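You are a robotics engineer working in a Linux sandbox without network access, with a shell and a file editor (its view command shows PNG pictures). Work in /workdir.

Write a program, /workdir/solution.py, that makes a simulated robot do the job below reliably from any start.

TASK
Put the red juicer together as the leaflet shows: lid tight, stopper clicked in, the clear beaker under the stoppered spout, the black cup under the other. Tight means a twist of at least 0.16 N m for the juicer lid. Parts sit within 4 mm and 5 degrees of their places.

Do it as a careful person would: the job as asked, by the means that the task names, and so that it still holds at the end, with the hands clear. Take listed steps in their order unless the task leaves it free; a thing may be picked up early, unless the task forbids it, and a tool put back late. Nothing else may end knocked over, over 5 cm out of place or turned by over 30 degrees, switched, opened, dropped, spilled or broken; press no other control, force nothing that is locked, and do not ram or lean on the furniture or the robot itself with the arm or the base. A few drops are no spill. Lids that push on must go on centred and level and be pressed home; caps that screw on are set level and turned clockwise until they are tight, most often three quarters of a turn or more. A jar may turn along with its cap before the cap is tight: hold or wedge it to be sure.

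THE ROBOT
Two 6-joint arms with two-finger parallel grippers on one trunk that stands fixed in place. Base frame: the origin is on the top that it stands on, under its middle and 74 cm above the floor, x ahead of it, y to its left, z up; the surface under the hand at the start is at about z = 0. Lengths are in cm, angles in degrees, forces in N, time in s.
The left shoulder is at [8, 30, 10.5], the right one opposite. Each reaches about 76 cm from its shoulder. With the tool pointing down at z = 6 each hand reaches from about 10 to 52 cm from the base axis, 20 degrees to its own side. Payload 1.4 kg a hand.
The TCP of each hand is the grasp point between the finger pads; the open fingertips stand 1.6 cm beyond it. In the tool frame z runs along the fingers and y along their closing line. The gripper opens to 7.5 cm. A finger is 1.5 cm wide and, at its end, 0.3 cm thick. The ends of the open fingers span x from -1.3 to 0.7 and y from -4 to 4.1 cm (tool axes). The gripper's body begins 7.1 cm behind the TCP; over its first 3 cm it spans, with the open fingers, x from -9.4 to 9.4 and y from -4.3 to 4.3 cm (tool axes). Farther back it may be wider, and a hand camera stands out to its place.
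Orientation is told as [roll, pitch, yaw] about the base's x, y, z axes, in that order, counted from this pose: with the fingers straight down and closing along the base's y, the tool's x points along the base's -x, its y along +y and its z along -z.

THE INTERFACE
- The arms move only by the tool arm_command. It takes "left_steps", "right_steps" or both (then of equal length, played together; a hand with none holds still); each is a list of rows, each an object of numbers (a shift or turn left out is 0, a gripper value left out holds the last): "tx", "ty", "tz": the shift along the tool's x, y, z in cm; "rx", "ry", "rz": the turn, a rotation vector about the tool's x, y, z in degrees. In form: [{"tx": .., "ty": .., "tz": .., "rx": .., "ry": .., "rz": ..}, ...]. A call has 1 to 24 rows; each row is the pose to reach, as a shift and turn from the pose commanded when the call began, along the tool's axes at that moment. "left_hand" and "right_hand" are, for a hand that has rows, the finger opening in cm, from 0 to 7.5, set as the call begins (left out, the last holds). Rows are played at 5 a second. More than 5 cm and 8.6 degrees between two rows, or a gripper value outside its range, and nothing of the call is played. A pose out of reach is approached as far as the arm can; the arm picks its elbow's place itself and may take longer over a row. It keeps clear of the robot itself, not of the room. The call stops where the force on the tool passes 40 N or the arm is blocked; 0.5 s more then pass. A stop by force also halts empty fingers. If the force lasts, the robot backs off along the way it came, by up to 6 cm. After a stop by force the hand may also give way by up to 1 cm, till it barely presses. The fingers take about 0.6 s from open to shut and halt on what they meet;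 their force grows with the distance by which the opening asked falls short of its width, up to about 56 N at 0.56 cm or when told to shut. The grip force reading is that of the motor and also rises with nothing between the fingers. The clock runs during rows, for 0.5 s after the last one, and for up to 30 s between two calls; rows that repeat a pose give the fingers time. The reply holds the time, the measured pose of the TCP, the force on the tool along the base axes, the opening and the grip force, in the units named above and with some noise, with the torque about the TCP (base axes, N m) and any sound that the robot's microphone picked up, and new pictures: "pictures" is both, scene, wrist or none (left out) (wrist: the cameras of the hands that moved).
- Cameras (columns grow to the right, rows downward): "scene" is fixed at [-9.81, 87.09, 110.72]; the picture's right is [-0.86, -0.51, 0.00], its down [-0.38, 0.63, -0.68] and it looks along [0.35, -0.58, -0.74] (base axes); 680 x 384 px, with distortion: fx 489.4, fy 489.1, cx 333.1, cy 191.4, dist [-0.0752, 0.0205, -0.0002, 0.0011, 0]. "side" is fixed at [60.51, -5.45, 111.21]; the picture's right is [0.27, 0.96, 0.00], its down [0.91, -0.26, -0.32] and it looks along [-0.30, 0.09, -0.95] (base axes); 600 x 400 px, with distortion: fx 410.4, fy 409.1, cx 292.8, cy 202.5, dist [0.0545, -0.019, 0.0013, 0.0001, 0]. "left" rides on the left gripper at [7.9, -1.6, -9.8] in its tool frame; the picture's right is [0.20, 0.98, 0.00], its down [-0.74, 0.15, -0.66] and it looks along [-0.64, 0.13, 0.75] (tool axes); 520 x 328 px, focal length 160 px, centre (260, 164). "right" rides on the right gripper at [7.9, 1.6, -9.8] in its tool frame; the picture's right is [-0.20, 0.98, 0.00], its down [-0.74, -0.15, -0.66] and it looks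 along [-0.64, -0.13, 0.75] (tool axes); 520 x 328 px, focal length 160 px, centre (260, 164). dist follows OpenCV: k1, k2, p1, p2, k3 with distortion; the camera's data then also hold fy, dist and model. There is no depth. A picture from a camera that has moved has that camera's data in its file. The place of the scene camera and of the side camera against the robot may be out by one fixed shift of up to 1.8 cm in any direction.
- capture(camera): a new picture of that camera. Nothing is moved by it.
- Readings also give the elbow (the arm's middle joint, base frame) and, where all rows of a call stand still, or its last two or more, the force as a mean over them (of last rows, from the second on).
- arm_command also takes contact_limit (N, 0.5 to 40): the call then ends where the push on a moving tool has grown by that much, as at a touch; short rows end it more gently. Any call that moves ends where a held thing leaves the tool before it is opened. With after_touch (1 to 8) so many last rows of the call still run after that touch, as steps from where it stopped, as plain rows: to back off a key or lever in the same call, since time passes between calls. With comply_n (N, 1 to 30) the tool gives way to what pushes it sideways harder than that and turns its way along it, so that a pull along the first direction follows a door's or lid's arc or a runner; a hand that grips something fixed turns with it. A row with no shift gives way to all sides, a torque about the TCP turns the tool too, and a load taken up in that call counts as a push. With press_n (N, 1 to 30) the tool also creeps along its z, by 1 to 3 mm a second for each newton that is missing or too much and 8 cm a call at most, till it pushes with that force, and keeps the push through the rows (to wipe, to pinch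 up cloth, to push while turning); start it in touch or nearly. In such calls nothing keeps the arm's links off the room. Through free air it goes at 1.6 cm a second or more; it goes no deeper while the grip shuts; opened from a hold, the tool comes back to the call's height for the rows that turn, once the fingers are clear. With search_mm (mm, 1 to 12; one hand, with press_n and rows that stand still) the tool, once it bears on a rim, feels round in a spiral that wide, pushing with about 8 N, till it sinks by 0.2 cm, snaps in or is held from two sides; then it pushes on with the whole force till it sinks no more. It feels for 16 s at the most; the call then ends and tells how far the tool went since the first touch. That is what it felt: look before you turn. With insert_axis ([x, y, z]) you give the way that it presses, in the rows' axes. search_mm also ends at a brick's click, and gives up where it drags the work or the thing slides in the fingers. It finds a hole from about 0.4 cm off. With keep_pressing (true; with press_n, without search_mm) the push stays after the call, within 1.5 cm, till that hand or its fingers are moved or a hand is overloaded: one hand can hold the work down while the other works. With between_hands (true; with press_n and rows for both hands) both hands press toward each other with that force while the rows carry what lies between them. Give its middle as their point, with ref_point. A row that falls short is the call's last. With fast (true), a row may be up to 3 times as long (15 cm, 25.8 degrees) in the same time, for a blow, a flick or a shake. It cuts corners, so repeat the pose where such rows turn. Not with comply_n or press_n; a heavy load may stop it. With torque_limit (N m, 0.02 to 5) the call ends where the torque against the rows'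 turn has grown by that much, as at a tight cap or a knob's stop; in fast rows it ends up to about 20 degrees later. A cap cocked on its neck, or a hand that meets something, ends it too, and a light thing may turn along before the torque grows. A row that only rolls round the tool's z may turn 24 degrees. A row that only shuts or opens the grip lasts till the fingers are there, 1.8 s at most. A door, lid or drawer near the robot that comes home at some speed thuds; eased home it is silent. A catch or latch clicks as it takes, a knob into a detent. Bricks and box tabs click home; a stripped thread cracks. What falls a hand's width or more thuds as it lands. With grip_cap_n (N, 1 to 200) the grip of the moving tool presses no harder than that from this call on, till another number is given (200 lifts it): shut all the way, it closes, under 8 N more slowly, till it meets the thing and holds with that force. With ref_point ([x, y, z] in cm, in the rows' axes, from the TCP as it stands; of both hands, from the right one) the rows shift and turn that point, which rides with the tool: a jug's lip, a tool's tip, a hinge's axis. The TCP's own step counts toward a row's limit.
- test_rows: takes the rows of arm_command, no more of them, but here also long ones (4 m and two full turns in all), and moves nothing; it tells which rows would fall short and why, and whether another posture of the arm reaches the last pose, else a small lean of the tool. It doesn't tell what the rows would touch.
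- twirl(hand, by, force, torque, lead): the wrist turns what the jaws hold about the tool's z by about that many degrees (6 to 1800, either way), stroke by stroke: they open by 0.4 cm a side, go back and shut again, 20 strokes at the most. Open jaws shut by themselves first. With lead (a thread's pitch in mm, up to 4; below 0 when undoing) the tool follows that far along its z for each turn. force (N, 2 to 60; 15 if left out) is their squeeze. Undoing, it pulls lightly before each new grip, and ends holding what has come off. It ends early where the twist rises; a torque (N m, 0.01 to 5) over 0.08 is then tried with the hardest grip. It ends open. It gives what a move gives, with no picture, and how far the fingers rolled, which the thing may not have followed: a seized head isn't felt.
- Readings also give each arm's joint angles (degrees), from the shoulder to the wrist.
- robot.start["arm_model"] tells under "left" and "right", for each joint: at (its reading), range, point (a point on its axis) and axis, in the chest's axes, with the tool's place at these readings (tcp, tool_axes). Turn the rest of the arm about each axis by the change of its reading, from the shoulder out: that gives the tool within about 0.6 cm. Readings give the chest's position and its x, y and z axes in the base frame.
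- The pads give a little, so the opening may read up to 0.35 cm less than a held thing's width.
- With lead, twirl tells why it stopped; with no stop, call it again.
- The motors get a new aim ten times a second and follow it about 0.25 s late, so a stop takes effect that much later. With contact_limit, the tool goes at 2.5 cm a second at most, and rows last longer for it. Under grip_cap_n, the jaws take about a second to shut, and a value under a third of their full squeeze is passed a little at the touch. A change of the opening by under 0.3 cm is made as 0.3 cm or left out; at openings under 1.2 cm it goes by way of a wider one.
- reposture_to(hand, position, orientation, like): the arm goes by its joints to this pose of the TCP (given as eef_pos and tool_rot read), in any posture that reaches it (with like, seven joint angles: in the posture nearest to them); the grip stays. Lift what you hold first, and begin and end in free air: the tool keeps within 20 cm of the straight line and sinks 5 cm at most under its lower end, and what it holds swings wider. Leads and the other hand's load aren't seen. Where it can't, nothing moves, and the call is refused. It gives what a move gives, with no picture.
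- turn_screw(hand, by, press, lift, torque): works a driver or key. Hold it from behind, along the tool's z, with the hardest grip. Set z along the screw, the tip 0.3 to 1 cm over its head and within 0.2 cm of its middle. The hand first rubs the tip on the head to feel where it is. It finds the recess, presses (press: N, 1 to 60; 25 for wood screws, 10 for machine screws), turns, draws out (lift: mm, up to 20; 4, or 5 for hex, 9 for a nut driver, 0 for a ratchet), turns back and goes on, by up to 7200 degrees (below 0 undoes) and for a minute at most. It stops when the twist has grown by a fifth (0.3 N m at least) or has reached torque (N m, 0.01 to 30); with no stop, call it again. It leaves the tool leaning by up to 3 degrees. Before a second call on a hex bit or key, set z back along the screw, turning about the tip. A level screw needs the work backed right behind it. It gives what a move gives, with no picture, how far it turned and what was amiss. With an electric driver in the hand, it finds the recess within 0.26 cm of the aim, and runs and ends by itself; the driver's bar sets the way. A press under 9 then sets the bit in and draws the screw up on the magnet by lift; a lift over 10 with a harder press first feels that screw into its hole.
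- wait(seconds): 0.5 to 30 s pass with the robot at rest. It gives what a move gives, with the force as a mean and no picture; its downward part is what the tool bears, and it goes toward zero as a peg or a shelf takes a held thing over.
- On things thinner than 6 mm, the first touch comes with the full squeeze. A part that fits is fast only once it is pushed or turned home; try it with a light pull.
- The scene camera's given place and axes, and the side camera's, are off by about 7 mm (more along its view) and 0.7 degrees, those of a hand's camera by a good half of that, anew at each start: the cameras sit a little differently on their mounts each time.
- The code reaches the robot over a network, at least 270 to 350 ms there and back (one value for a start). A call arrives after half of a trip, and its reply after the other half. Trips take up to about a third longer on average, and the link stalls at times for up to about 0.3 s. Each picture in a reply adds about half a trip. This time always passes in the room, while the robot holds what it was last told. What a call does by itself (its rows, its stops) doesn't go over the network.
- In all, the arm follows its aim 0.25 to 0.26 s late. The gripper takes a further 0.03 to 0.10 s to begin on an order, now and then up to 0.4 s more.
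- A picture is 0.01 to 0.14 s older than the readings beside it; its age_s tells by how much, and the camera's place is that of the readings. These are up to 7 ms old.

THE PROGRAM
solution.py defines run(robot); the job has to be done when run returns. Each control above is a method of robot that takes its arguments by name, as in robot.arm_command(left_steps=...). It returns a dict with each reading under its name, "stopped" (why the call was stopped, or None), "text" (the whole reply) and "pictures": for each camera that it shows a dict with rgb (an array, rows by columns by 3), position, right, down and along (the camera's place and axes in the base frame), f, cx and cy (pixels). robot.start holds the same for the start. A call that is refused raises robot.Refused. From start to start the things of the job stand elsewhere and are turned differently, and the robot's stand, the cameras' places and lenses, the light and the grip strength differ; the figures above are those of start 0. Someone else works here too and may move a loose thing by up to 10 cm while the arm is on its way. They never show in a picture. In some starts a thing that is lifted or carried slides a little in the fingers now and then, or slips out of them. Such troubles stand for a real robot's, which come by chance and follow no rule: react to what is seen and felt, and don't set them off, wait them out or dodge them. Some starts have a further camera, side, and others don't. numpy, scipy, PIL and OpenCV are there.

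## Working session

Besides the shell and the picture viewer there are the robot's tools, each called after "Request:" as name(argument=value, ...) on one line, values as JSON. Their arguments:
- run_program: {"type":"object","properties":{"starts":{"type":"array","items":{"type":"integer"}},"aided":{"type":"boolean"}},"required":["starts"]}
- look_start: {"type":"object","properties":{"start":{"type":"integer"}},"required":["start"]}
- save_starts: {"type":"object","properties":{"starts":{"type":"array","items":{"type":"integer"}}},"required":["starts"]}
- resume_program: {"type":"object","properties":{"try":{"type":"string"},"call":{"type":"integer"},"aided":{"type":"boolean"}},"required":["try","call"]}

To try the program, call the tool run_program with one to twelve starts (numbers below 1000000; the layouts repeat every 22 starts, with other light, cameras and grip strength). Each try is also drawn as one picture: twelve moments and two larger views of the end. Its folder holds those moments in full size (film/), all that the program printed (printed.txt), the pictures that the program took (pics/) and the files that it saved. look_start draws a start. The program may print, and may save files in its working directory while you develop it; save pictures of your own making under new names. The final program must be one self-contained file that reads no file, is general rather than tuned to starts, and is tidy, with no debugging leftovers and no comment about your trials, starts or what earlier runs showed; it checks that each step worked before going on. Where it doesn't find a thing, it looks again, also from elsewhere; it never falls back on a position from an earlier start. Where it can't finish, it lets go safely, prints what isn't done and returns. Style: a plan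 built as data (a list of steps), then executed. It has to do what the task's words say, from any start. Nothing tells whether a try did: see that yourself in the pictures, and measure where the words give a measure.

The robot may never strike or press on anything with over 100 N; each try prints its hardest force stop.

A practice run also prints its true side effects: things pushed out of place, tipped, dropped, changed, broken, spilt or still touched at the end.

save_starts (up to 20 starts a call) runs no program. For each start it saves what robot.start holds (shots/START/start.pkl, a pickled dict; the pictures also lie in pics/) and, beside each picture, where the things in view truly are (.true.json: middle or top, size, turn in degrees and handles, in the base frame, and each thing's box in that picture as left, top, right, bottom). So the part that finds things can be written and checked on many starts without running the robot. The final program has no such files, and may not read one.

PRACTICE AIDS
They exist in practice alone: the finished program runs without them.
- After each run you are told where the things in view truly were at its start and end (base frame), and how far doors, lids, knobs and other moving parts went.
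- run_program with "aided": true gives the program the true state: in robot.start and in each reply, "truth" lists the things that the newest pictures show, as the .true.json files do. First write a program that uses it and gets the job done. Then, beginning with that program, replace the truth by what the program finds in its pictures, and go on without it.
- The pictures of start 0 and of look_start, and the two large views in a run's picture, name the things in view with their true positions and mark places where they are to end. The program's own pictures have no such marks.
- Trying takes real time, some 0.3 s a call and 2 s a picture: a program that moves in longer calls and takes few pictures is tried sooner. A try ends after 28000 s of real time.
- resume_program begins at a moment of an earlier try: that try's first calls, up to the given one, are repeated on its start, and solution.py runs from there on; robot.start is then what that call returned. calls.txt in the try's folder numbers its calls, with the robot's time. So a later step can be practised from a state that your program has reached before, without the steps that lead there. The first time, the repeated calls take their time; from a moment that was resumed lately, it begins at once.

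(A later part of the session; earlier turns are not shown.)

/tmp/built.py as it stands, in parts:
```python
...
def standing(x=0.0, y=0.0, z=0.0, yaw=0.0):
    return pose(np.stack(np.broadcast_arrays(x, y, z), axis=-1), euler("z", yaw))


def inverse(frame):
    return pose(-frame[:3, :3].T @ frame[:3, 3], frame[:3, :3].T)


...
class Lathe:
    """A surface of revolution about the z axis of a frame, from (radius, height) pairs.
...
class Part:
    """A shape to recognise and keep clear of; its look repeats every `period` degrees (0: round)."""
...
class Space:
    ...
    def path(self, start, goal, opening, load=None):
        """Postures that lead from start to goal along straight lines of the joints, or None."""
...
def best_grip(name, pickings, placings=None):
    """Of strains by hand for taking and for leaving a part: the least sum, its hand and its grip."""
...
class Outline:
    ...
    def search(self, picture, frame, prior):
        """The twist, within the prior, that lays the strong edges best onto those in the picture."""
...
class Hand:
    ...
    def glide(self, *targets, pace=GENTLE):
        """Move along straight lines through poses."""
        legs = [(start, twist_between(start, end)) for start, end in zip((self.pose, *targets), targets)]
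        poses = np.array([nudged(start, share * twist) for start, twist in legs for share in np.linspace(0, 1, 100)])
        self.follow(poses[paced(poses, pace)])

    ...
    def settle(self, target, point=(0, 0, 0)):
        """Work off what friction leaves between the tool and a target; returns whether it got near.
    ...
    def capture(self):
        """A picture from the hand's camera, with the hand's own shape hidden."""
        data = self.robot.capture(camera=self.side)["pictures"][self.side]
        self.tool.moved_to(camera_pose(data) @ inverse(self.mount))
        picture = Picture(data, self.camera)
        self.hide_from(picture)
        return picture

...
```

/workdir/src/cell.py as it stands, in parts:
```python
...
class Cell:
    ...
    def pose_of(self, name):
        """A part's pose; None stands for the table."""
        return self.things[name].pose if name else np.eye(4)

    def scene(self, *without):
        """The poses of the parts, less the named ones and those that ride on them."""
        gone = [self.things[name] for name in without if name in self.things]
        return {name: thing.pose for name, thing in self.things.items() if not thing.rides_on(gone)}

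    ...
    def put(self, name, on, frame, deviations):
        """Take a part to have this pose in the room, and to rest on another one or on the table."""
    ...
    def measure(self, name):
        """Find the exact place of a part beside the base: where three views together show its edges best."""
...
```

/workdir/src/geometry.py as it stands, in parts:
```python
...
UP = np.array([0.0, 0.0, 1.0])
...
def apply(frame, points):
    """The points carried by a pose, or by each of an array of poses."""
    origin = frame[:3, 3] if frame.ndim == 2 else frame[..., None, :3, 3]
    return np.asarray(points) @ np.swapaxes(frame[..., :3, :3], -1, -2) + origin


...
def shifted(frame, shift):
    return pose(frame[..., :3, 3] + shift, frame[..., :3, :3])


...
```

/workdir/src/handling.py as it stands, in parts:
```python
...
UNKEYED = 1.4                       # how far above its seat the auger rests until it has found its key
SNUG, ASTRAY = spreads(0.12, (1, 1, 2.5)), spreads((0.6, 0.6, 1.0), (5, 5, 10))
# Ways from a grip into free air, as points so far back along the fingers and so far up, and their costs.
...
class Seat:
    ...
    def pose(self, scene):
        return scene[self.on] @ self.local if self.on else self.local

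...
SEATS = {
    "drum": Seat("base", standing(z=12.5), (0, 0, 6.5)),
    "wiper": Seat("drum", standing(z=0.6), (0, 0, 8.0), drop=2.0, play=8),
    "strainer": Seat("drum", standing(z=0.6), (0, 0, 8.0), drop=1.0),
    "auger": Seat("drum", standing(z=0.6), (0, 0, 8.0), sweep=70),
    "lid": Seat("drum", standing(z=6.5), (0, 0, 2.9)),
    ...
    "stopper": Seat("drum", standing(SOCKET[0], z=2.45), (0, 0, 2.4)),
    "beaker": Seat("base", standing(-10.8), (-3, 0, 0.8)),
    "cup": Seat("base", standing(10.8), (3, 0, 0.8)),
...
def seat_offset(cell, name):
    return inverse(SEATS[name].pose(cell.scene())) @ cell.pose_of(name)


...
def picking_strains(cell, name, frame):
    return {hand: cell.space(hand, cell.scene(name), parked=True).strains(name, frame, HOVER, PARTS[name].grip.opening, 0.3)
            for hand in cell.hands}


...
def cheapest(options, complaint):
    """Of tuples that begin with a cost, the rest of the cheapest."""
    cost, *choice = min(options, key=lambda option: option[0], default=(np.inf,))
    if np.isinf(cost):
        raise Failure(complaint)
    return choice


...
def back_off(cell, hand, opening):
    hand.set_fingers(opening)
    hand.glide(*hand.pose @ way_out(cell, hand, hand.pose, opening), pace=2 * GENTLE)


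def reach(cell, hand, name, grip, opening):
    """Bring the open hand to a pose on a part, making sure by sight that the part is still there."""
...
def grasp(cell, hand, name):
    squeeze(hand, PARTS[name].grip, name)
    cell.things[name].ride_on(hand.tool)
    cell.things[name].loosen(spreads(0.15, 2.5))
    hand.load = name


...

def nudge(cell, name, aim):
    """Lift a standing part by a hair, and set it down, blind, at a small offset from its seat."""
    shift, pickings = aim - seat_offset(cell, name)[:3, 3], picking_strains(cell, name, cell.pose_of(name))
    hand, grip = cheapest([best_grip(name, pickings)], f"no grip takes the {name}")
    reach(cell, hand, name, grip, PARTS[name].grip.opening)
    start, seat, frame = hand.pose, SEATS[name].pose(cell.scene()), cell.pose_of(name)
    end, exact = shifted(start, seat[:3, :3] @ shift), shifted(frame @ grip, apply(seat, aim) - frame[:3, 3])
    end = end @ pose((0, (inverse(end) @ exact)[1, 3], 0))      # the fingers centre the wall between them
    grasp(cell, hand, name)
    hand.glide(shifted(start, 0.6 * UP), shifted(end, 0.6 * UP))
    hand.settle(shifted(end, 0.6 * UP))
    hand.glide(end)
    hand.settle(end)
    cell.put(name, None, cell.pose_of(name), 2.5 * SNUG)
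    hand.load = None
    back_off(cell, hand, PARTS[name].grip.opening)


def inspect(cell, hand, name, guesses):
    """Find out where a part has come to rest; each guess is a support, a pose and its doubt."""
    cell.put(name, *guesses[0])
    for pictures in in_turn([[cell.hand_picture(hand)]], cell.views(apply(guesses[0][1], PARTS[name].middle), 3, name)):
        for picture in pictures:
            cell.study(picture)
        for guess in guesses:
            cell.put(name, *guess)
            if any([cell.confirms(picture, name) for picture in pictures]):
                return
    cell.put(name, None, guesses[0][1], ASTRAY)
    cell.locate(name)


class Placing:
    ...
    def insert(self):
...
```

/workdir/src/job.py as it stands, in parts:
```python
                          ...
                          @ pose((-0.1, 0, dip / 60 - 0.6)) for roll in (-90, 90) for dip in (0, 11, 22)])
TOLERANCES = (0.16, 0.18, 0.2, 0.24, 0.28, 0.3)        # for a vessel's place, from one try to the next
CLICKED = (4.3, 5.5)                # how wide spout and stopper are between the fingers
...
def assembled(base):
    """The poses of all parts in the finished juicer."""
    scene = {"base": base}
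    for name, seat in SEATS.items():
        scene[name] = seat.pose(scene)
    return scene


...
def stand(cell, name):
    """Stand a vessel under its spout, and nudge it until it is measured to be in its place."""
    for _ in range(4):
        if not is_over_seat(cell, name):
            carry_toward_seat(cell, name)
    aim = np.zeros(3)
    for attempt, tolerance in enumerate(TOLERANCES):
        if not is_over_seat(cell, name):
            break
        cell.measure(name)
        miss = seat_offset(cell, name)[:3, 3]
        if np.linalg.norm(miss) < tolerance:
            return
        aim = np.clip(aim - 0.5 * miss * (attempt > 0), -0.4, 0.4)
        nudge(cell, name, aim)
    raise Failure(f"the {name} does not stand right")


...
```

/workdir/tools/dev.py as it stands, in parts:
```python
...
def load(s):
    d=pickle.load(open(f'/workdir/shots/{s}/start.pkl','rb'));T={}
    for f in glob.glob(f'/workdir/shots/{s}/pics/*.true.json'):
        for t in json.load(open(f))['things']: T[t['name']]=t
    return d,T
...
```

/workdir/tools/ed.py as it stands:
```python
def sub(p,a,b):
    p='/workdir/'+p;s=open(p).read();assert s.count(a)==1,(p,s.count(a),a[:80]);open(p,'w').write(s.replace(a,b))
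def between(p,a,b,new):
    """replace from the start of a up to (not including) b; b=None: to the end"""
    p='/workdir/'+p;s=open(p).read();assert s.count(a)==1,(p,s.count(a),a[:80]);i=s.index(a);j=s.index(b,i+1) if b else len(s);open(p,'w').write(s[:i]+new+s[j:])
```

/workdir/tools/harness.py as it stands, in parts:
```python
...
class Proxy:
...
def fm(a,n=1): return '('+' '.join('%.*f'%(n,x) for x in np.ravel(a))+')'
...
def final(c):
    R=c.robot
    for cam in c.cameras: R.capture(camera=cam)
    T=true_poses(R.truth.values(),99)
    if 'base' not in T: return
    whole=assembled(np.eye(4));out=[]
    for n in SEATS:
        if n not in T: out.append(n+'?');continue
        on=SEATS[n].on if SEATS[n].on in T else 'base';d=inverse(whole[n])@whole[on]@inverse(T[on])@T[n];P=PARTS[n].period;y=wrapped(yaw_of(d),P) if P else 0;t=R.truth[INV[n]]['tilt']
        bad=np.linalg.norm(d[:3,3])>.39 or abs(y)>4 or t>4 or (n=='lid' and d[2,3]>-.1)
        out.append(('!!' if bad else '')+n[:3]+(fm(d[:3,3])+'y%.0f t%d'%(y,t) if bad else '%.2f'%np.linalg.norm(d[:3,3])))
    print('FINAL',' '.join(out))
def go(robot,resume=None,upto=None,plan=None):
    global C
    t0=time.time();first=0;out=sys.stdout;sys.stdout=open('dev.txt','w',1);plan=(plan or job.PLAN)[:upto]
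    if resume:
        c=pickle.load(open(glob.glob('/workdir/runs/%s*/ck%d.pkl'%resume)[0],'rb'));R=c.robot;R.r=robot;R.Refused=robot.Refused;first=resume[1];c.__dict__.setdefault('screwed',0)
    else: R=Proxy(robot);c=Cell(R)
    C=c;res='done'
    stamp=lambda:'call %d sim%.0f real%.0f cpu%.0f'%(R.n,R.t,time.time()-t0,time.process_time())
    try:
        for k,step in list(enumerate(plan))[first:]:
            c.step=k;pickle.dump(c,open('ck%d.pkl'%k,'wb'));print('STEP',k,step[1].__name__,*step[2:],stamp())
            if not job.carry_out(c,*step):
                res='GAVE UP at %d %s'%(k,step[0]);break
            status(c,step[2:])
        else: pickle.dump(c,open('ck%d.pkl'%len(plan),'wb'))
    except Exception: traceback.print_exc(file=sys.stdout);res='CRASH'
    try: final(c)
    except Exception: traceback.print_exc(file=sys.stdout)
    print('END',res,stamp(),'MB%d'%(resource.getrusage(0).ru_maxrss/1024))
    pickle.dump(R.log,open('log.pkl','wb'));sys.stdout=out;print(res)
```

```bash
cd /workdir && cat > /tmp/nu.py <<'EOF'
import re,sys,glob,numpy as np
num=r'(-?[\d.]+)'
for d in sorted(glob.glob('/workdir/runs/%s_*'%sys.argv[1])):
    prev=aim=g=None
    for l in open(d+'/dev.txt'):
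        if m:=re.search(r'grasp (\w+) closing \(%s %s\) at \(%s %s\) tilt(\d+)'%((num,)*4),l): g=m.groups()
        if m:=re.search(r'nudge #(\d+) (\w+) \(%s %s\)'%(num,num),l): aim=np.array(m.groups()[2:],float);n0=m.group(1)
        if m:=re.search(r'measured #\d+ (\w+)\?? true\(%s %s.*est \(%s %s\)'%((num,)*4),l):
            t=np.array(m.groups()[1:3],float);e=np.array(m.groups()[3:],float)
            if aim is not None:
                want=aim-prev[1];got=t-prev[0];at=np.array(g[3:5],float);r=at-prev[0];r/=np.linalg.norm(r);s=np.array([-r[1],r[0]])
                print(d[-2:],n0,m.group(1),g[0][0],'tilt',g[5],'r',r.round(1),'want rad %.2f tan %.2f'%(want@r,want@s),'| bias rad %.2f tan %.2f'%((got-want)@r,(got-want)@s))
            prev=(t,e);aim=None
EOF
tools/py /tmp/nu.py 027; grep -n "beaker\|\"cup\"" src/parts.py; sed -n 1,60p src/parts.py
```

```text
46 449 bea l tilt 45 r [-1.   0.1] want rad -0.31 tan -0.47 | bias rad 0.53 tan -0.31
46 474 bea l tilt 45 r [-1.   0.2] want rad -0.89 tan 0.42 | bias rad 0.39 tan -0.03
46 542 cup r tilt 60 r [ 1.  -0.2] want rad 0.14 tan -0.50 | bias rad 0.29 tan -0.12
46 575 cup r tilt 60 r [ 1.  -0.3] want rad -0.40 tan 0.27 | bias rad 0.06 tan -0.16
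54 419 bea r tilt 45 r [-1.  -0.2] want rad -0.04 tan 0.31 | bias rad 0.36 tan 0.34
54 447 bea r tilt 45 r [-0.9 -0.3] want rad -0.67 tan -0.53 | bias rad -0.22 tan 0.11
54 476 bea r tilt 50 r [-1.  -0.2] want rad 0.31 tan 0.00 | bias rad -0.05 tan 0.25
54 506 bea r tilt 50 r [-0.9 -0.4] want rad 0.34 tan -0.37 | bias rad 0.31 tan 0.13
54 537 bea r tilt 45 r [-1.  -0.3] want rad -0.47 tan -0.06 | bias rad 0.31 tan 0.21
59 381 bea r tilt 45 r [-1.   0.1] want rad -0.17 tan -0.25 | bias rad -0.05 tan -0.38
59 414 bea l tilt 50 r [-1.   0.3] want rad -0.17 tan 0.55 | bias rad 0.50 tan -0.24
59 444 bea l tilt 45 r [-1.   0.3] want rad -0.72 tan 0.44 | bias rad 0.37 tan -0.34
59 518 cup r tilt 35 r [0.9 0.4] want rad -0.35 tan -0.42 | bias rad 0.03 tan 0.44
59 548 cup r tilt 35 r [0.9 0.4] want rad 0.10 tan -0.76 | bias rad -0.07 tan 0.32
60 459 bea r tilt 50 r [-1.  -0.1] want rad 0.01 tan 0.33 | bias rad -0.06 tan 0.57
60 485 bea r tilt 50 r [-1.  -0.2] want rad -0.00 tan -1.04 | bias rad 0.17 tan 0.07
60 518 bea r tilt 50 r [-1.  -0.1] want rad -0.25 tan 0.12 | bias rad 0.18 tan 0.19
60 622 cup l tilt 40 r [ 1.  -0.2] want rad -0.34 tan -0.02 | bias rad 0.35 tan -0.49
60 651 cup l tilt 40 r [ 1.  -0.2] want rad -0.41 tan 0.72 | bias rad 0.06 tan -0.49
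60 685 cup l tilt 40 r [ 1.  -0.2] want rad -0.10 tan 0.60 | bias rad 0.16 tan -0.39
61 410 bea r tilt 45 r [-1.  -0.2] want rad -0.20 tan 0.38 | bias rad 0.17 tan 0.03
61 437 bea r tilt 50 r [-0.9 -0.4] want rad -0.27 tan -0.11 | bias rad 0.25 tan 0.33
61 464 bea r tilt 50 r [-0.9 -0.3] want rad -0.30 tan -0.49 | bias rad -0.14 tan 0.43
61 492 bea r tilt 50 r [-0.9 -0.3] want rad 0.34 tan -0.29 | bias rad -0.21 tan 0.35
63 346 bea l tilt 45 r [-1.   0.1] want rad -0.23 tan -0.49 | bias rad 0.32 tan -0.50
63 381 bea l tilt 50 r [-1.   0.3] want rad -0.50 tan 0.73 | bias rad 0.14 tan -0.21
64 471 cup l tilt 35 r [ 1.  -0.2] want rad -0.10 tan -0.12 | bias rad 0.13 tan -0.59
64 498 cup l tilt 35 r [ 0.9 -0.3] want rad -0.45 tan 0.80 | bias rad 0.28 tan -0.32
65 375 bea r tilt 50 r [-0.9 -0.4] want rad 0.13 tan -0.16 | bias rad 0.26 tan 0.33
65 407 bea r tilt 50 r [-0.9 -0.4] want rad -0.53 tan -0.62 | bias rad 0.06 tan 0.28
65 440 bea r tilt 50 r [-1.  -0.2] want rad -0.22 tan 0.14 | bias rad 0.60 tan 0.31
65 472 bea r tilt 50 r [-0.9 -0.4] want rad -0.60 tan -0.65 | bias rad 0.17 tan 0.40
134:    "beaker": Part([
137:    "cup": Part([
from dataclasses import dataclass
from scipy.spatial import cKDTree
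from geometry import *
# --- cut ---

# ----------------------------------------------------------------------------------------
# The juicer's parts.  Each has its origin on its axis, at its foot.  On the base and the
# drum the post and its fork lie along +y, the juice spout along -x, the pulp spout along +x.
# ----------------------------------------------------------------------------------------


@dataclass(frozen=True)
class Paint:
    """Red, green and blue as shares of the table's brightness, and how widely they vary."""
    colour: tuple
    shading: float          # in the logarithm of the brightness
    tinge: float            # in each colour's share of the brightness
    opacity: float = 1.0


BLACK, BROWN = Paint((0.25, 0.25, 0.25), 0.7, 0.1), Paint((0.31, 0.26, 0.23), 0.6, 0.1)
RED, ORANGE = Paint((0.55, 0.19, 0.19), 0.45, 0.42), Paint((0.62, 0.44, 0.24), 0.4, 0.22)
GREEN, STEEL = Paint((0.45, 0.7, 0.31), 0.45, 0.15), Paint((0.62, 0.64, 0.66), 0.6, 0.06)
MESH, TABLE = Paint((0.5, 0.46, 0.43), 0.35, 0.12), Paint((0.9, 0.9, 0.9), 0.25, 0.06)
SMOKE, HAZE = (Paint((0.69, 0.66, 0.635), 0.17, 0.028, opacity) for opacity in (0.14, 0.45))
FROST = Paint((0.8, 0.82, 0.81), 0.12, 0.022, 0.45)


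@dataclass
class Grip:
    """A pinch across a knob (radius 0) or across the wall of a rim."""
    radius: float
    height: float
    width: float
    opening: float
    depth: float            # from the fingertips back to the pinched point
    force: float = 200.0
    flare: float = 0.0      # degrees by which the wall leans outward

    @property
    def point(self):
        """The pinched point, in the tool's axes."""
        return np.array([0.2, 0, FINGERTIP - self.depth])

    def poses(self, headings, tilt):
        """Tool poses in the part's frame; a rim is pinched on either side of the heading."""
        axes = euler("y", -tilt) @ TOOL_DOWN
        sides = (-self.radius, self.radius) if self.radius else (0.0,)
        pinches = [pose((0, side, self.height), euler("x", -np.sign(side) * self.flare) @ axes) for side in sides]
        return np.concatenate([standing(yaw=headings) @ pinch @ pose(-self.point) for pinch in pinches])


class Part:
    """A shape to recognise and keep clear of; its look repeats every `period` degrees (0: round)."""

    def __init__(self, solids, grip=None, period=0):
        self.solids, self.grip, self.period = solids, grip, period
        points = thinned(np.vstack([solid.surface(0.15) for solid in solids]), 0.2)
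        self.tree = cKDTree(points, leafsize=48, compact_nodes=False, balanced_tree=False)
        self.skin = thinned(points, 1.4)
```

```bash
cd /workdir; sed -n 60,140p src/parts.py
```

```text
        self.skin = thinned(points, 1.4)
        self.height, self.radius = points[:, 2].max(), np.hypot(*points[:, :2].T).max()
        self.middle = UP * self.height / 2
        self.span = np.linalg.norm(points - self.middle, axis=1).max()


def ring(paint, inner, outer, bottom, top):
    return Lathe(paint, (inner, bottom), (outer, bottom), (outer, top), (inner, top), (inner, bottom))


def slab(paint, yaw, thickness, *section):
    """A plate that stands along a radius, from (radius, height) pairs."""
    corners = [(radius, side * thickness / 2, height) for radius, height in section for side in (-1, 1)]
    return Hull(paint, corners @ euler("z", yaw).T)


FINGERTIP = 1.6
SOCKET = (-9.22, 0.0, 3.54)
PARTS = {
    "base": Part([
        rounded_prism(RED, 2.53, (5.95, 0), (6.15, 3), (6.15, 7), (5.89, 11.17)),
        rounded_prism(BLACK, 2.53, (5.89, 11.17), (5.85, 12.26), (5.65, 12.46), (2, 12.73)),
        Hull(BLACK, [(side * x, y, z) for side in (-1, 1) for x, y, z in
                     [(x, y, z) for x, y in ((1.19, 7.11), (1.42, 7.34), (1.42, 9.04), (1.19, 9.27))
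                      for z in (0, 17.5)] + [(1.02, 7.51, 17.96), (1.02, 8.87, 17.96)]]),
        box(BLACK, (-1.12, 1.12), (5.5, 7.3), (0, 11.9)),
        box(BLACK, (-1.1, 1.1), (-6.39, -6), (2.54, 6.5)),
        Lathe(STEEL, (1.28, 12.86), (0.5, 12.96)),
        Lathe(STEEL, (0.5, 13), (0.5, 14.8), (0, 15.3), rough=1)], period=360),
    "drum": Part([
        ring(BLACK, 6.39, 6.54, 0, 0.74),
        Lathe(SMOKE, (6.39, 0.7), (6.39, 7.45)),
        Lathe(SMOKE, (6.15, 0.3), (6.15, 7.45), rough=1),
        Lathe(BLACK, (0, 6.2), (1.08, 6.2), (1.08, 10.78), (0, 10.78),
              frame=pose((0, 0, 1.16), euler("y", -90))),
        Lathe(BLACK, (1.04, 2), (1.04, SOCKET[2]), (0, SOCKET[2]), frame=standing(SOCKET[0])),
        box(BLACK, (6.2, 10.36), (-1.61, 1.61), (0.19, 2.17)),
        box(BLACK, (1.59, 2.0), (6.1, 8.58), (0.31, 4.4)),
        box(BLACK, (-2.0, -1.59), (6.1, 8.58), (0.31, 4.4))],
        Grip(6.28, 6.5, 0.25, 2.4, 1.4), period=360),
    "wiper": Part([
        ring(BLACK, 5.53, 5.96, 0, 0.42), ring(BLACK, 3.07, 3.7, 0, 0.5), ring(BLACK, 4.24, 4.59, 3.8, 4.95),
        *(box(BLACK, (3.1, 5.6), (-0.3, 0.3), (0, 0.42), yaw) for yaw in range(45, 360, 90)),
        *(slab(BLACK, yaw, 0.57, (3.51, 0.5), (3.84, 0.5), (4.29, 3.9), (4.62, 3.9)) for yaw in range(45, 360, 90)),
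        *(slab(GREEN, yaw, 0.3, (4.17, 0.4), (5.94, 0.4), (5.94, 3.5), (4.5, 4.2)) for yaw in (45, 225))],
        Grip(4.42, 4.55, 0.35, 2.0, 0.7), period=180),
    "strainer": Part([
        Lathe(ORANGE, (3.75, 4.54), (4.06, 4.54), (4.1, 6.28), (3.85, 6.28), (3.75, 4.54)),
        Lathe(ORANGE, (2.67, 0), (2.95, 0), (3.05, 0.77), (2.82, 0.77), (2.67, 0)),
        Lathe(MESH, (2.75, 0.7), (3.85, 4.55), rough=1)],
        Grip(3.96, 5.85, 0.25, 2.0, 0.7)),
    "auger": Part([
        Lathe(BROWN, (0, 0), (2.34, 0), (2.36, 0.45)),
        Lathe(BROWN, (2.36, 0.45), (3.13, 5.06), (1.09, 6), rough=0.2),
        Lathe(BROWN, (1.09, 6), (1.06, 7.28), (0, 7.28))],
        Grip(0, 6.85, 2.15, 4.5, 0.8, 25)),
    "lid": Part([
        ring(BLACK, 6.8, 6.93, 0, 1.21),
        Lathe(HAZE, (6.7, 0), (6.7, 1.25), (2.49, 2), rough=1),
        Lathe(HAZE, (2.49, 2), (2.49, 7.41)),
        Lathe(SMOKE, (2.25, 2), (2.25, 7.41), rough=1),
        Lathe(SMOKE, (2.49, 5.05), (2.85, 5.05), (2.85, 5.4), (2.49, 5.4), rough=1)],
        Grip(0, 5.4, 5.7, 7.5, 1.3)),
    "hopper": Part([
        Lathe(RED, (2.7, 0), (2.87, 0), (2.87, 2.05), (5.38, 3.93), (5.5, 5.1), (5.3, 5.1), (5.2, 4.0),
              (2.6, 2.1), (2.7, 0))],
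        Grip(5.37, 4.75, 0.2, 1.8, 0.7)),
    "pusher": Part([
        Lathe(BLACK, (0, 0), (1.9, 0), (2.09, 5.01), (2.43, 5.01), (2.43, 5.48), (1.32, 5.48), (1.26, 8.84),
              (0, 8.84))],
        Grip(0, 7.6, 2.55, 5.0, 1.3)),
    "stopper": Part([
        Lathe(GREEN, (0, 0), (0.65, 0), (0.65, 1.19), (1.15, 1.19), (1.15, 2.42), (0, 2.42))],
        Grip(0, 1.95, 2.3, 4.5, 0.7)),
    "beaker": Part([
        Lathe(FROST, (0, 0), (2.92, 0), (3.44, 10.5))],
        Grip(3.36, 9.7, 0.2, 2.0, 1.2, 30, flare=2.8)),
    "cup": Part([
        Lathe(BLACK, (0, 0), (2.95, 0), (3.49, 10.47), (3.3, 10.47))],
        Grip(3.36, 9.7, 0.2, 2.0, 1.2, 30, flare=2.8)),
}
```

```bash
cd /workdir && cat > /tmp/nu.py <<'EOF'
import re,sys,glob,numpy as np
num=r'(-?[\d.]+)';B=[]
for d in sorted(sum((glob.glob('/workdir/runs/%s_*'%a) for a in sys.argv[1:]),[])):
    prev=aim=g=None
    for l in open(d+'/dev.txt'):
        if m:=re.search(r'grasp (\w+) closing \(%s %s\) at \(%s %s\) tilt(\d+)'%((num,)*4),l): g=m.groups()
        if m:=re.search(r'nudge #(\d+) (\w+) \(%s %s\)'%(num,num),l): aim=np.array(m.groups()[2:],float);n0=m.group(1)
        if m:=re.search(r'measured #\d+ (\w+)\?? true\(%s %s.*est \(%s %s\)'%((num,)*4),l):
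            t=np.array(m.groups()[1:3],float);e=np.array(m.groups()[3:],float)
            if aim is not None:
                want=aim-prev[1];got=t-prev[0];at=np.array(g[3:5],float);r=at-prev[0];c=np.array(g[1:3],float);c/=np.linalg.norm(c);h=np.array([c[1],-c[0]]);r=c*np.sign(c@r)
                B.append((m.group(1)=='bea',float(g[5]),want@r,want@h,(got-want)@r,(got-want)@h,(e-aim)@r,(e-aim)@h,(prev[1]-prev[0]+(np.sign(t[0])*10.8,0))@r))
            prev=(t,e);aim=None
B=np.array(B);np.set_printoptions(precision=2,suppress=True)
for k in(1,0):
    b=B[B[:,0]==k];print('beaker' if k else 'cup',len(b),'mean',b[:,4:].mean(0),'sd',b[:,4:].std(0))
for j in(4,5,6,7):
    A=np.c_[np.ones(len(B)),B[:,1]-45,B[:,2:4],B[:,8]];x=np.linalg.lstsq(A,B[:,j],rcond=None)[0];print(j,x.round(3),(B[:,j]-A@x).std().round(2))
EOF
tools/py /tmp/nu.py 027
```

```text
beaker 23 mean [0.19 0.27 0.19 0.27 0.11] sd [0.23 0.14 0.22 0.18 0.12]
cup 9 mean [0.13 0.31 0.13 0.32 0.04] sd [0.14 0.25 0.12 0.27 0.1 ]
4 [ 0.17  0.   -0.16  0.14 -0.02] 0.2
5 [ 0.34 -0.02  0.1   0.06 -0.03] 0.14
6 [ 0.18  0.   -0.19  0.13 -0.35] 0.18
7 [ 0.38 -0.02  0.16  0.15  0.02] 0.15
```

```bash
cd /workdir && ls -t /tmp/*.py tools/*.py | head -12; cat tools/bk.py; ls /tmp/bk | wc -l; cat src/vision.py | sed -n 100,229p
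```

```text
/tmp/nu.py
/tmp/t.py
/tmp/built.py
/tmp/e.py
tools/kinsim.py
tools/harness.py
/tmp/w.py
/tmp/l.py
/tmp/m.py
/tmp/z.py
tools/bk.py
tools/dt.py
"""shadow replay of the beaker steps of aided runs -> /tmp/bk/*.pkl (cell without beaker, pictures, true pose in the base)"""
import os
for k in('OPENBLAS_NUM_THREADS','OMP_NUM_THREADS'): os.environ[k]='1'
from kinsim import *
cv2.setNumThreads(1)
def captures(run):
    L=pickle.load(open(f'/workdir/runs/{run}/log.pkl','rb'));caps=[x[0] for x in L if x[1]=='capture']
    fs=sorted(glob.glob(f'/workdir/runs/{run}/pics/*.png'),key=lambda f:int(os.path.basename(f).split('_')[0]))
    return L,dict(zip(caps,fs[len(fs)-len(caps):]))
def data_of(f):
    d=json.load(open(f[:-4]+'.json'));d['rgb']=cv2.imread(f)[...,::-1];return d
def dump(run):
    c=loadck(f'/workdir/runs/{run}/ck11.pkl');n0=c.robot.n;T=dict(c.robot.truth);L,F=captures(run);pics=[];k=0;c.things.pop('beaker');c.things.pop('cup');last=None
    class R:
        def capture(s,camera): return {'pictures':{camera:data_of(F[n])}}
    c.robot=R()
    for h in c.hands: h.robot=c.robot
    def flush():
        nonlocal pics,k
        if sum(p.size[0]==520 for p in pics)>1:
            r=c.robot;c.robot=None
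            for h in c.hands: h.robot=None
            pickle.dump((c,pics,last),open(f'/tmp/bk/{run}_{k}.pkl','wb'));k+=1;c.robot=r
            for h in c.hands: h.robot=r
        pics=[]
    for n,name,kw,r in L:
        if n<=n0: continue
        for t in r.get('truth') or []: T[t['name']]=t
        if name=='arm_command':
            for h in c.hands: h.tool.moved_to(read_pose(r,h.side));h.opening=r[h.side+'_grip_width']
            if min(h.opening for h in c.hands)<1: flush()
        elif name=='capture':
            cam=kw['camera'];h=next((h for h in c.hands if h.side==cam),None)
            p=c.hand_picture(h,lasting=True) if h else c.hide_robot(Picture(data_of(F[n]),c.cameras[cam]));p.name='%s%d'%(cam,n)
            P=true_poses(T.values(),99);b=inverse(P['base'])@P['beaker']
            c.study(p,np.inf)
            if min(x.opening for x in c.hands)>7 and abs(b[0,3]+10.8)<2 and abs(b[1,3])<2: pics.append(p);last=b
    flush()
if __name__=='__main__':
    os.makedirs('/tmp/bk',exist_ok=True)
    for run in sys.argv[1:]: dump(run)
33
        return np.array([[cv2.convertScaleAbs(cv2.distanceTransform(np.uint8(~(kind & way)), cv2.DIST_L2, 3).clip(0, 63), alpha=4)
                          for way in ways] for kind in kinds])

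    def off_edge(self, pixels, normals, faint):
        """How many pixels each expected edge lies from the nearest one of its kind and direction."""
        ways = np.round(np.arctan2(normals[..., 1], normals[..., 0]) * (DIRECTIONS / (2 * np.pi))).astype(int)
        return self.edge_distances[(np.int_(faint), ways, *self.indices(pixels))] * np.float32(0.25)

    def levels(self, pixels, normals, contrasts, steps):
        """The brightness at steps along the normals of expected edges, in units of their contrasts."""
        spots = np.float32(pixels[:, None] + steps[..., None] * normals[:, None]).transpose(2, 0, 1)
        colours = cv2.remap(self.image, *spots, cv2.INTER_CUBIC, borderMode=cv2.BORDER_REPLICATE)
        return np.einsum("nsc,nc->ns", colours, contrasts / (contrasts ** 2).sum(1, keepdims=True))

    def nearest_edges(self, pixels, normals, contrasts, reach):
        """How far along its normal each expected edge lies, and how clearly it shows (0 to 1)."""
        steps = np.arange(-reach - 1, reach + 1.01, 0.5)
        levels = self.levels(pixels, normals, contrasts, steps)
        rise = (levels[:, 2:] - levels[:, :-2]) / 0.15
        before, at, after, steps = rise[:, :-2], rise[:, 1:-1], rise[:, 2:], steps[2:-2]
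        merit = np.where((at > before) & (at >= after), np.clip(at, 0, 1) * np.exp(-1.4 * (steps / reach) ** 2), 0)
        best = np.arange(len(pixels)), merit.argmax(1)
        between = 0.25 * (before - after)[best] / np.minimum((before - 2 * at + after)[best], -1e-9)
        found = merit[best] > 0.05
        return np.where(found, steps[best[1]] + between + EDGE_BIAS, 0), found * np.clip(at[best], 0, 1) ** 2


def shade(scene, eye, rays):
    """The colours that the parts of a scene (poses by name) give along rays, before white."""
    reaches, paints = [np.full((len(rays), 1), 1e6)], [(1, 1, 1, 1)]
    for name, frame in scene.items():
        part, start, local = PARTS[name], apply(inverse(frame), eye), rays @ frame[:3, :3]
        near = np.linalg.norm(np.cross(local, part.middle - start), axis=1) < part.span + 0.1
        for solid in part.solids if near.any() else ():
            hits = np.sort(solid.hits(start, local[near]), axis=1)[:, :1 if solid.paint.opacity == 1 else 4]
            reaches.append(np.full((len(rays), hits.shape[1]), np.inf))
            reaches[-1][near] = hits
            paints += [(*solid.paint.colour, solid.paint.opacity)] * hits.shape[1]
    layers = np.array(paints)[np.argsort(np.hstack(reaches), axis=1)[:, :12]]
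    light = np.cumprod(np.c_[np.ones(len(rays)), 1 - layers[:, :-1, 3]], axis=1)
    return ((light * layers[..., 3])[..., None] * layers[..., :3]).sum(1)


class Outline:
    """Points on the edges that something should show, in its own frame.

    The tangents run so that the brighter side is on their right in the picture.
    """

    def __init__(self, points, tangents, contrasts):
        self.points, self.tangents, self.contrasts = points, tangents, contrasts
        self.weights = np.minimum(np.linalg.norm(contrasts, axis=1) / 0.4, 1)

    @classmethod
    def of_part(cls, picture, scene, name, pixels_apart=4, round_only=False):
        frame, eye = scene[name], picture.eye[:3, 3]
        start = apply(inverse(frame), eye)
        pixel = np.linalg.norm(start - PARTS[name].middle) / picture.focal
        solids = [solid for solid in PARTS[name].solids if solid.rough < 1.3 * pixel and (solid.round or not round_only)]
        points, tangents = map(np.vstack, zip(*(solid.outline(start, min(pixels_apart * pixel, 0.6)) for solid in solids)))
        shown = picture.shows(apply(frame, points))
        points, tangents = points[shown], tangents[shown]
        pixels, normals = cls(points, tangents, tangents).seen(picture, frame)
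        left, right = np.split(shade(scene, eye, picture.rays(np.vstack([pixels - 0.03 * normals,
                                                                         pixels + 0.03 * normals]))), 2)
        signs = np.where((right - left).sum(1, keepdims=True) < 0, -1, 1)
        clear = np.linalg.norm(right - left, axis=1) > 0.05
        return cls(points[clear], (signs * tangents)[clear], (signs * (right - left))[clear])

    def seen(self, picture, frame):
        """The points' pixels, and the normals there."""
        pixels = picture.project(apply(frame, self.points))[0]
        ahead = picture.project(apply(frame, self.points + 0.01 * self.tangents))[0]
        return pixels, unit(ahead - pixels)[:, ::-1] * (-1, 1)

    def motion(self, picture, frame):
        """How each pixel moves with a twist of the frame: an array of 2 x 6 matrices."""
        relative = inverse(picture.eye) @ frame
        local = apply(relative, self.points)
        slopes = relative[:2, :3] - (local[:, :2] / local[:, 2:])[..., None] * relative[2, :3]
        slopes *= picture.focal / local[:, 2, None, None]
        return np.concatenate([slopes, np.cross(self.points[:, None], slopes)], axis=2)

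    def wander(self, picture, frame, prior):
        """By how many pixels the outline may be off."""
        motion = self.motion(picture, frame)
        return np.sqrt(np.einsum("nij,jk,nik->n", motion, prior, motion).mean())

    def search(self, picture, frame, prior):
        """The twist, within the prior, that lays the strong edges best onto those in the picture."""
        pixels, normals = self.seen(picture, frame)
        faint = self.contrasts[:, 2].max() < 0.3
        chosen = np.flatnonzero(faint | (self.contrasts[:, 2] > 0.3))
        if len(chosen) < 12:
            return np.zeros(6)
        chosen, root = chosen[::len(chosen) // 250 + 1], np.linalg.cholesky(prior)
        motion = (self.motion(picture, frame)[chosen] @ root).reshape(-1, 6).T
        random = np.random.default_rng(0)
        trials = random.normal(size=(2500, 6)) * random.uniform(0.3, 1.5, (2500, 1))
        for softness in (6, 5, 4, 3, 3, 2, 2, 1.5):
            spots = pixels[chosen] + (trials @ motion).reshape(len(trials), -1, 2)
            merit = np.exp(-picture.off_edge(spots, normals[chosen], faint) / softness).mean(1)
            best = trials[np.argsort(0.003 * (trials ** 2).sum(1) - merit)[:30]]
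            a, b, c = best[random.integers(0, 30, (3, 600))]
            trials = np.vstack([best, a + (b - c) / 2 + random.normal(size=a.shape) * 0.015 * softness])
        return root @ best[0]

    def support(self, picture, frame, shifts):
        """For each of some small shifts of the frame, how much of the outline the picture then shows."""
        pixels, normals = self.seen(picture, frame)
        steps = np.einsum("ni,nij->nj", normals, self.motion(picture, frame))[:, :3] @ shifts.T - EDGE_BIAS
        dark, bright = (picture.levels(pixels, normals, self.contrasts, steps + half) for half in (-0.5, 0.5))
        return self.weights @ np.tanh(3 * (bright - dark))

    def fit(self, picture, frame, prior, twist, reaches=(4, 3, 2, 2)):
        """Refine a twist.  Returns it, its covariance, and the share of the edges that were found."""
        firmness = np.linalg.inv(prior)
        for reach in reaches:
            moved = twisted(frame, twist)
            pixels, normals = self.seen(picture, moved)
            offsets, clarity = picture.nearest_edges(pixels, normals, self.contrasts, reach)
            slopes, step = np.einsum("ni,nij->nj", normals, self.motion(picture, moved)), np.zeros(6)
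            for _ in range(5):
                misses = offsets - slopes @ step
                weights = 0.5 * self.weights * clarity / (1 + (4 * misses / reach) ** 2)
                information = slopes.T @ (slopes * weights[:, None]) + firmness
                step = np.linalg.solve(information, slopes.T @ (weights * offsets) - firmness @ twist)
            twist = twist + step
        agreement = np.average(np.sqrt(clarity) * (np.abs(misses) < 0.9), weights=self.weights)
        return twist, np.linalg.inv(information), agreement
```

```bash
cd /workdir && cat /tmp/t.py | head -40; ls /tmp/bk | tr '\n' ' '
```

```text
from bk import *
import harness
# measure() on recorded pictures, from a wrong guess
E=[]
for f in sorted(glob.glob('/tmp/bk/*.pkl'))[1::3]:
    c,pics,b=pickle.load(open(f,'rb'));c.put('beaker',None,c.pose_of('base')@standing(b[0,3]+.5,b[1,3]-.7),SNUG)
    hp=[p for p in pics if p.size[0]==520][:3];c.views=lambda *a:([p] for p in hp);c.locate=lambda n:print('LOCATE');t=time.time()
    Cell.study=lambda *a:{};Cell.measure.__wrapped__(c,'beaker');print(f[17:-4],fm((inverse(c.pose_of('base'))@c.pose_of('beaker')-b)[:2,3],2),fm([c.track(p,'beaker') or 0 for p in hp],2),'%.1f'%(time.time()-t))
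026_start44_0.pkl 026_start46_0.pkl 026_start46_1.pkl 026_start46_2.pkl 026_start58_0.pkl 026_start58_1.pkl 026_start58_2.pkl 026_start58_3.pkl 026_start58_4.pkl 026_start59_0.pkl 026_start59_1.pkl 026_start59_2.pkl 026_start59_3.pkl 026_start59_4.pkl 026_start59_5.pkl 026_start59_6.pkl 026_start62_0.pkl 026_start63_0.pkl 026_start63_1.pkl 026_start63_10.pkl 026_start63_11.pkl 026_start63_12.pkl 026_start63_13.pkl 026_start63_14.pkl 026_start63_15.pkl 026_start63_2.pkl 026_start63_3.pkl 026_start63_4.pkl 026_start63_5.pkl 026_start63_6.pkl 026_start63_7.pkl 026_start63_8.pkl 026_start63_9.pkl 
```

```bash
cd /workdir && mkdir -p /tmp/bk_old && mv /tmp/bk/* /tmp/bk_old/ && (tools/py tools/bk.py 027_start60 027_start63 027_start46 027_start64 > /tmp/a.txt 2>&1 & tools/py tools/bk.py 027_start65 027_start61 027_start54 027_start59 > /tmp/b.txt 2>&1; wait); tail -3 /tmp/a.txt /tmp/b.txt; ls /tmp/bk | wc -l; du -sh /tmp/bk; df -h /tmp | tail -1
```

```text
47
2.1G	/tmp/bk
/dev/vda        252G   13G   69G  16% /tail: option used in invalid context -- 3
```

```bash
cd /workdir && rm -rf /tmp/bk_old && cat > /tmp/t.py <<'EOF'
from bk import *
import harness,parts
V={'now':[(0,0),(2.92,0),(3.44,10.5)],'h10.3':[(0,0),(2.92,0),(3.44,10.3)],'h10.7':[(0,0),(2.92,0),(3.44,10.7)],'wide':[(0,0),(2.98,0),(3.5,10.5)],'narrow':[(0,0),(2.86,0),(3.38,10.5)],'foot':[(0,0.15),(2.92,0.15),(3.44,10.5)]}
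P={k:Part([Lathe(FROST,*v)],PARTS['beaker'].grip) for k,v in V.items()}
E={k:[] for k in V};names=[]
for f in sorted(glob.glob('/tmp/bk/*.pkl')):
    c,pics,b=pickle.load(open(f,'rb'))
    hp=[p for p in pics if p.size[0]==520]
    if len(hp)<4: continue
    hp=hp[1:4];names.append(f[17:-4])
    for k in V:
        PARTS['beaker']=P[k]
        c.put('beaker',None,c.pose_of('base')@standing(b[0,3]+.3,b[1,3]-.3),SNUG)
        c.views=lambda *a:([p] for p in hp);c.locate=lambda n:print('LOCATE');c.track=lambda *a:1
        Cell.study=lambda *a:{};Cell.measure.__wrapped__(c,'beaker');E[k].append((inverse(c.pose_of('base'))@c.pose_of('beaker')-b)[:2,3])
print(len(names))
for k in V: e=np.array(E[k]);print(k,e.mean(0).round(2),e.std(0).round(2),np.linalg.norm(e,axis=1).max().round(2))
print(*['%s%s'%(n,fm(e)) for n,e in zip(names,E['now'])])
EOF
tools/py /tmp/t.py 2>&1 | tail -12
```

```text
  arrmean = um.true_divide(arrmean, div, out=arrmean,
numpy/_core/_methods.py:214: RuntimeWarning: invalid value encountered in scalar divide
  ret = ret.dtype.type(ret / rcount)
0
Traceback (most recent call last):
  File "/tmp/t.py", line 17, in <module>
    for k in V: e=np.array(E[k]);print(k,e.mean(0).round(2),e.std(0).round(2),np.linalg.norm(e,axis=1).max().round(2))
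                                                                              ~~~~~~~~~~~~~~^^^^^^^^^^
numpy.exceptions.AxisError: axis 1 is out of bounds for array of dimension 1
```

```bash
cd /workdir && cat /tmp/a.txt /tmp/b.txt | tail -n 5; cat > /tmp/q.py <<'EOF'
from bk import *
for f in sorted(glob.glob('/tmp/bk/*.pkl'))[:6]:
    c,pics,b=pickle.load(open(f,'rb'));print(f,[p.name for p in pics if p.size[0]==520])
EOF
tools/py /tmp/q.py
```

```text
/tmp/bk/027_start46_0.pkl ['left438', 'right443', 'right447']
/tmp/bk/027_start46_1.pkl ['left463', 'right468', 'right472']
/tmp/bk/027_start46_2.pkl ['left492', 'right497', 'right501']
/tmp/bk/027_start46_3.pkl ['right530', 'right535', 'right540']
/tmp/bk/027_start46_4.pkl ['right563', 'right568', 'right573']
/tmp/bk/027_start46_5.pkl ['right595', 'right600', 'right605']
```

```bash
cd /workdir && python3 - <<'EOF'
s=open('/tmp/t.py').read()
s=s.replace("    if len(hp)<4: continue\n    hp=hp[1:4];","    n12=int(re.search(r'STEP 12.*?call (\\d+)',open('/workdir/runs/%s/dev.txt'%f[8:19]).read()).group(1))\n    if len(hp)<3 or int(re.sub(r'\\D','',hp[0].name))>n12: os.remove(f);continue\n    hp=hp[:3];").replace("import harness,parts","import harness,parts,re")
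open('/tmp/t.py','w').write(s)
EOF
tools/py /tmp/t.py 2>&1 | tail -n 12
```

```text
23
now [-0.12 -0.01] [0.1  0.17] 0.39
h10.3 [-0.1  -0.02] [0.13 0.16] 0.4
h10.7 [-0.15  0.01] [0.1 0.2] 0.47
wide [-0.12 -0.06] [0.11 0.15] 0.43
narrow [-0.1  -0.05] [0.11 0.22] 0.45
foot [-0.13  0.01] [0.1  0.18] 0.4
46_0(-0 0) 46_1(-0 0) 46_2(-0 -0) 54_0(-0 -0) 54_1(-0 -0) 54_2(0 -0) 54_3(-0 0) 54_4(-0 0) 59_2(-0 -0) 59_3(-0 -0) 60_1(-0 0) 60_2(-0 0) 60_3(-0 0) 61_1(-0 0) 61_2(-0 0) 61_3(-0 0) 61_4(-0 0) 63_1(0 -0) 63_2(0 -0) 65_1(-0 -0) 65_2(-0 0) 65_3(-0 -0) 65_4(-0 -0)
```

```bash
cd /workdir && cat > /tmp/e.py <<'EOF'
from ed import *
between('src/handling.py','def nudge(cell, name, aim):','def inspect(cell','''def nudge(cell, name, aim):
    """Lift a standing vessel by a hair, and set it down, blind, at a small offset from its seat."""
    shift, pickings = aim - seat_offset(cell, name)[:3, 3], picking_strains(cell, name, cell.pose_of(name))
    hand, grip = cheapest([best_grip(name, pickings)], f"no grip takes the {name}")
    reach(cell, hand, name, grip, PARTS[name].grip.opening)
    start, seat, frame = hand.pose, SEATS[name].pose(cell.scene()), cell.pose_of(name)
    end, exact = shifted(start, seat[:3, :3] @ shift), shifted(frame @ grip, apply(seat, aim) - frame[:3, 3])
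    end = end @ pose((0, (inverse(end) @ exact)[1, 3], 0))      # the fingers centre the wall between them
    end = shifted(end, start[:3, :3] @ (RIM_SHIFT * (1, np.sign(grip[:3, 3] @ grip[:3, 1]), 1)) * (-1, -1, 0))
    grasp(cell, hand, name)
    hand.glide(shifted(start, 0.6 * UP), shifted(end, 0.6 * UP))
    hand.settle(shifted(end, 0.6 * UP))
    hand.glide(end)
    hand.settle(end)
    cell.put(name, None, standing(*apply(seat, aim)), 2.5 * SNUG)
    hand.load = None
    back_off(cell, hand, PARTS[name].grip.opening)


''')
sub('src/handling.py','SNUG, ASTRAY =','RIM_SHIFT = np.array([-0.73, 0.17, -0.26])      # how a pinch on its rim shifts a vessel (tool axes, y outward)\nSNUG, ASTRAY =')
sub('src/handling.py','standing(-10.8)','standing(-10.9)')
sub('src/job.py','aim - 0.5 * miss','aim - 0.3 * miss')
sub('src/job.py','(0.16, 0.18, 0.2, 0.24, 0.28, 0.3) ','(0.16, 0.16, 0.18, 0.2, 0.24, 0.3) ')
sub('tools/harness.py',"whole=assembled(np.eye(4));","whole=assembled(np.eye(4));whole['beaker']=standing(-10.8);")
EOF
tools/py /tmp/e.py; grep -n "def between" -A8 tools/ed.py; grep -n "def standing" -A6 src/geometry.py; for d in runs/02[2-7]_*; do ls $d/pics | grep -q side || echo "no side: $d"; done
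```

```text
3:def between(p,a,b,new):
4-    """replace from the start of a up to (not including) b; b=None: to the end"""
5-    p='/workdir/'+p;s=open(p).read();assert s.count(a)==1,(p,s.count(a),a[:80]);i=s.index(a);j=s.index(b,i+1) if b else len(s);open(p,'w').write(s[:i]+new+s[j:])
38:def standing(x=0.0, y=0.0, z=0.0, yaw=0.0):
39-    return pose(np.stack(np.broadcast_arrays(x, y, z), axis=-1), euler("z", yaw))
40-
41-
42-def inverse(frame):
43-    return pose(-frame[:3, :3].T @ frame[:3, 3], frame[:3, :3].T)
44-
no side: runs/025_start44
no side: runs/025_start46
no side: runs/025_start48
no side: runs/025_start58
no side: runs/025_start59
no side: runs/025_start60
no side: runs/025_start62
no side: runs/025_start63ls: cannot access 'runs/025_start44/pics': No such file or directory
ls: cannot access 'runs/025_start46/pics': No such file or directory
ls: cannot access 'runs/025_start48/pics': No such file or directory
ls: cannot access 'runs/025_start58/pics': No such file or directory
ls: cannot access 'runs/025_start59/pics': No such file or directory
ls: cannot access 'runs/025_start60/pics': No such file or directory
ls: cannot access 'runs/025_start62/pics': No such file or directory
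ls: cannot access 'runs/025_start63/pics': No such file or directory
```

```bash
cd /workdir && for d in runs/0*_*; do [ -d $d/pics ] && { ls $d/pics | grep -q side || echo -n "$d "; }; done; echo; for d in shots/*; do ls $d/pics | grep -q side || echo -n "$d "; done; echo; ls shots | wc -l; ls runs/027_start60/pics | head -5
```

```text
runs/010_start0 runs/011_start0 runs/012_start0 runs/013_start0 runs/014_start0 runs/015_start0 runs/016_start0 runs/017_start0 runs/018_start0 

39
000_left.json
000_left.png
000_right.json
000_right.png
000_scene.json
```

Request:
save_starts(starts=[100,101,102,103,104,105,106,107,5001,5002,5003,5004,777001,777002,777003,777004])

```text
shots/100: start.pkl, pics/000_scene.true.json, pics/000_right.true.json, pics/000_left.true.json, pics/000_side.true.json
shots/101: start.pkl, pics/000_scene.true.json, pics/000_right.true.json, pics/000_left.true.json, pics/000_side.true.json
shots/102: start.pkl, pics/000_scene.true.json, pics/000_right.true.json, pics/000_left.true.json, pics/000_side.true.json
shots/103: start.pkl, pics/000_scene.true.json, pics/000_right.true.json, pics/000_left.true.json, pics/000_side.true.json
shots/104: start.pkl, pics/000_scene.true.json, pics/000_right.true.json, pics/000_left.true.json, pics/000_side.true.json
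shots/105: start.pkl, pics/000_scene.true.json, pics/000_right.true.json, pics/000_left.true.json, pics/000_side.true.json
shots/106: start.pkl, pics/000_scene.true.json, pics/000_right.true.json, pics/000_left.true.json, pics/000_side.true.json
shots/107: start.pkl, pics/000_scene.true.json, pics/000_right.true.json, pics/000_left.true.json, pics/000_side.true.json
shots/5001: start.pkl, pics/000_scene.true.json, pics/000_right.true.json, pics/000_left.true.json, pics/000_side.true.json
shots/5002: start.pkl, pics/000_scene.true.json, pics/000_right.true.json, pics/000_left.true.json, pics/000_side.true.json
shots/5003: start.pkl, pics/000_scene.true.json, pics/000_right.true.json, pics/000_left.true.json, pics/000_side.true.json
shots/5004: start.pkl, pics/000_scene.true.json, pics/000_right.true.json, pics/000_left.true.json, pics/000_side.true.json
shots/777001: start.pkl, pics/000_scene.true.json, pics/000_right.true.json, pics/000_left.true.json, pics/000_side.true.json
shots/777002: start.pkl, pics/000_scene.true.json, pics/000_right.true.json, pics/000_left.true.json, pics/000_side.true.json
shots/777003: start.pkl, pics/000_scene.true.json, pics/000_right.true.json, pics/000_left.true.json, pics/000_side.true.json
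shots/777004: start.pkl, pics/000_scene.true.json, pics/000_right.true.json, pics/000_left.true.json, pics/000_side.true.json
```

```bash
cd /workdir && cat > /tmp/e.py <<'EOF'
from ed import *
sub('tools/harness.py',"def go(robot,resume=None,upto=None,plan=None):","def go(robot,resume=None,upto=None,plan=None,side=True):")
sub('tools/harness.py',"    else: R=Proxy(robot);c=Cell(R)","    else:\n        R=Proxy(robot)\n        if not side: R.start={**R.start,'pictures':{k:v for k,v in R.start['pictures'].items() if k!='side'}}\n        c=Cell(R)")
sub('tools/harness.py',"for cam in c.cameras: R.capture(camera=cam)","for cam in ('scene','side'): R.capture(camera=cam)")
EOF
tools/py /tmp/e.py; cat tools/ks.sh; grep -n "measure" tools/kinsim.py | cut -c1-250; tools/ks.sh '-m 3' 1 3 2>&1 | cut -c1-250 | tail -n 12
```

```text
#!/bin/bash
# ks.sh "opts" a b c ... : kinsim on two cores
o=$1; shift; printf '%s\n' "$@" | xargs -P2 -n1 /workdir/tools/py /workdir/tools/kinsim.py $o 2>/tmp/ks.err | sort -n | cut -c1-${W:-330}
34:    Placing.insert=Placing.set_down=insert;job.TOLERANCES=(-1,.3,.3);Cell.measure=lambda c,n:None;Placing.aim_again=lambda p,r:None
1 ok t35 stay dru:l15>(38 34) dru:l45 wip:l45 str:l50 aug:l50 lid:r55 hop:l55 pus:l65 cup:r35>(48 -22) sto:r45 bea:r45 cup:r35>(26 -18) cup:l40
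3 ok t51 move-105(0 0)(t21) stay dru:l20>(24 8) dru:l45 wip:l45 str:l45 aug:l55 lid:l45 hop:l55 pus:l60 sto:r50 bea:l45 ~3 cup:l45 ~3
```

```bash
cd /workdir && cat > solution.py <<'EOF'
import sys; sys.path.insert(0,'/workdir/tools')
from harness import go
def run(robot): go(robot,side=False)
EOF
```

```text
(no output)
```

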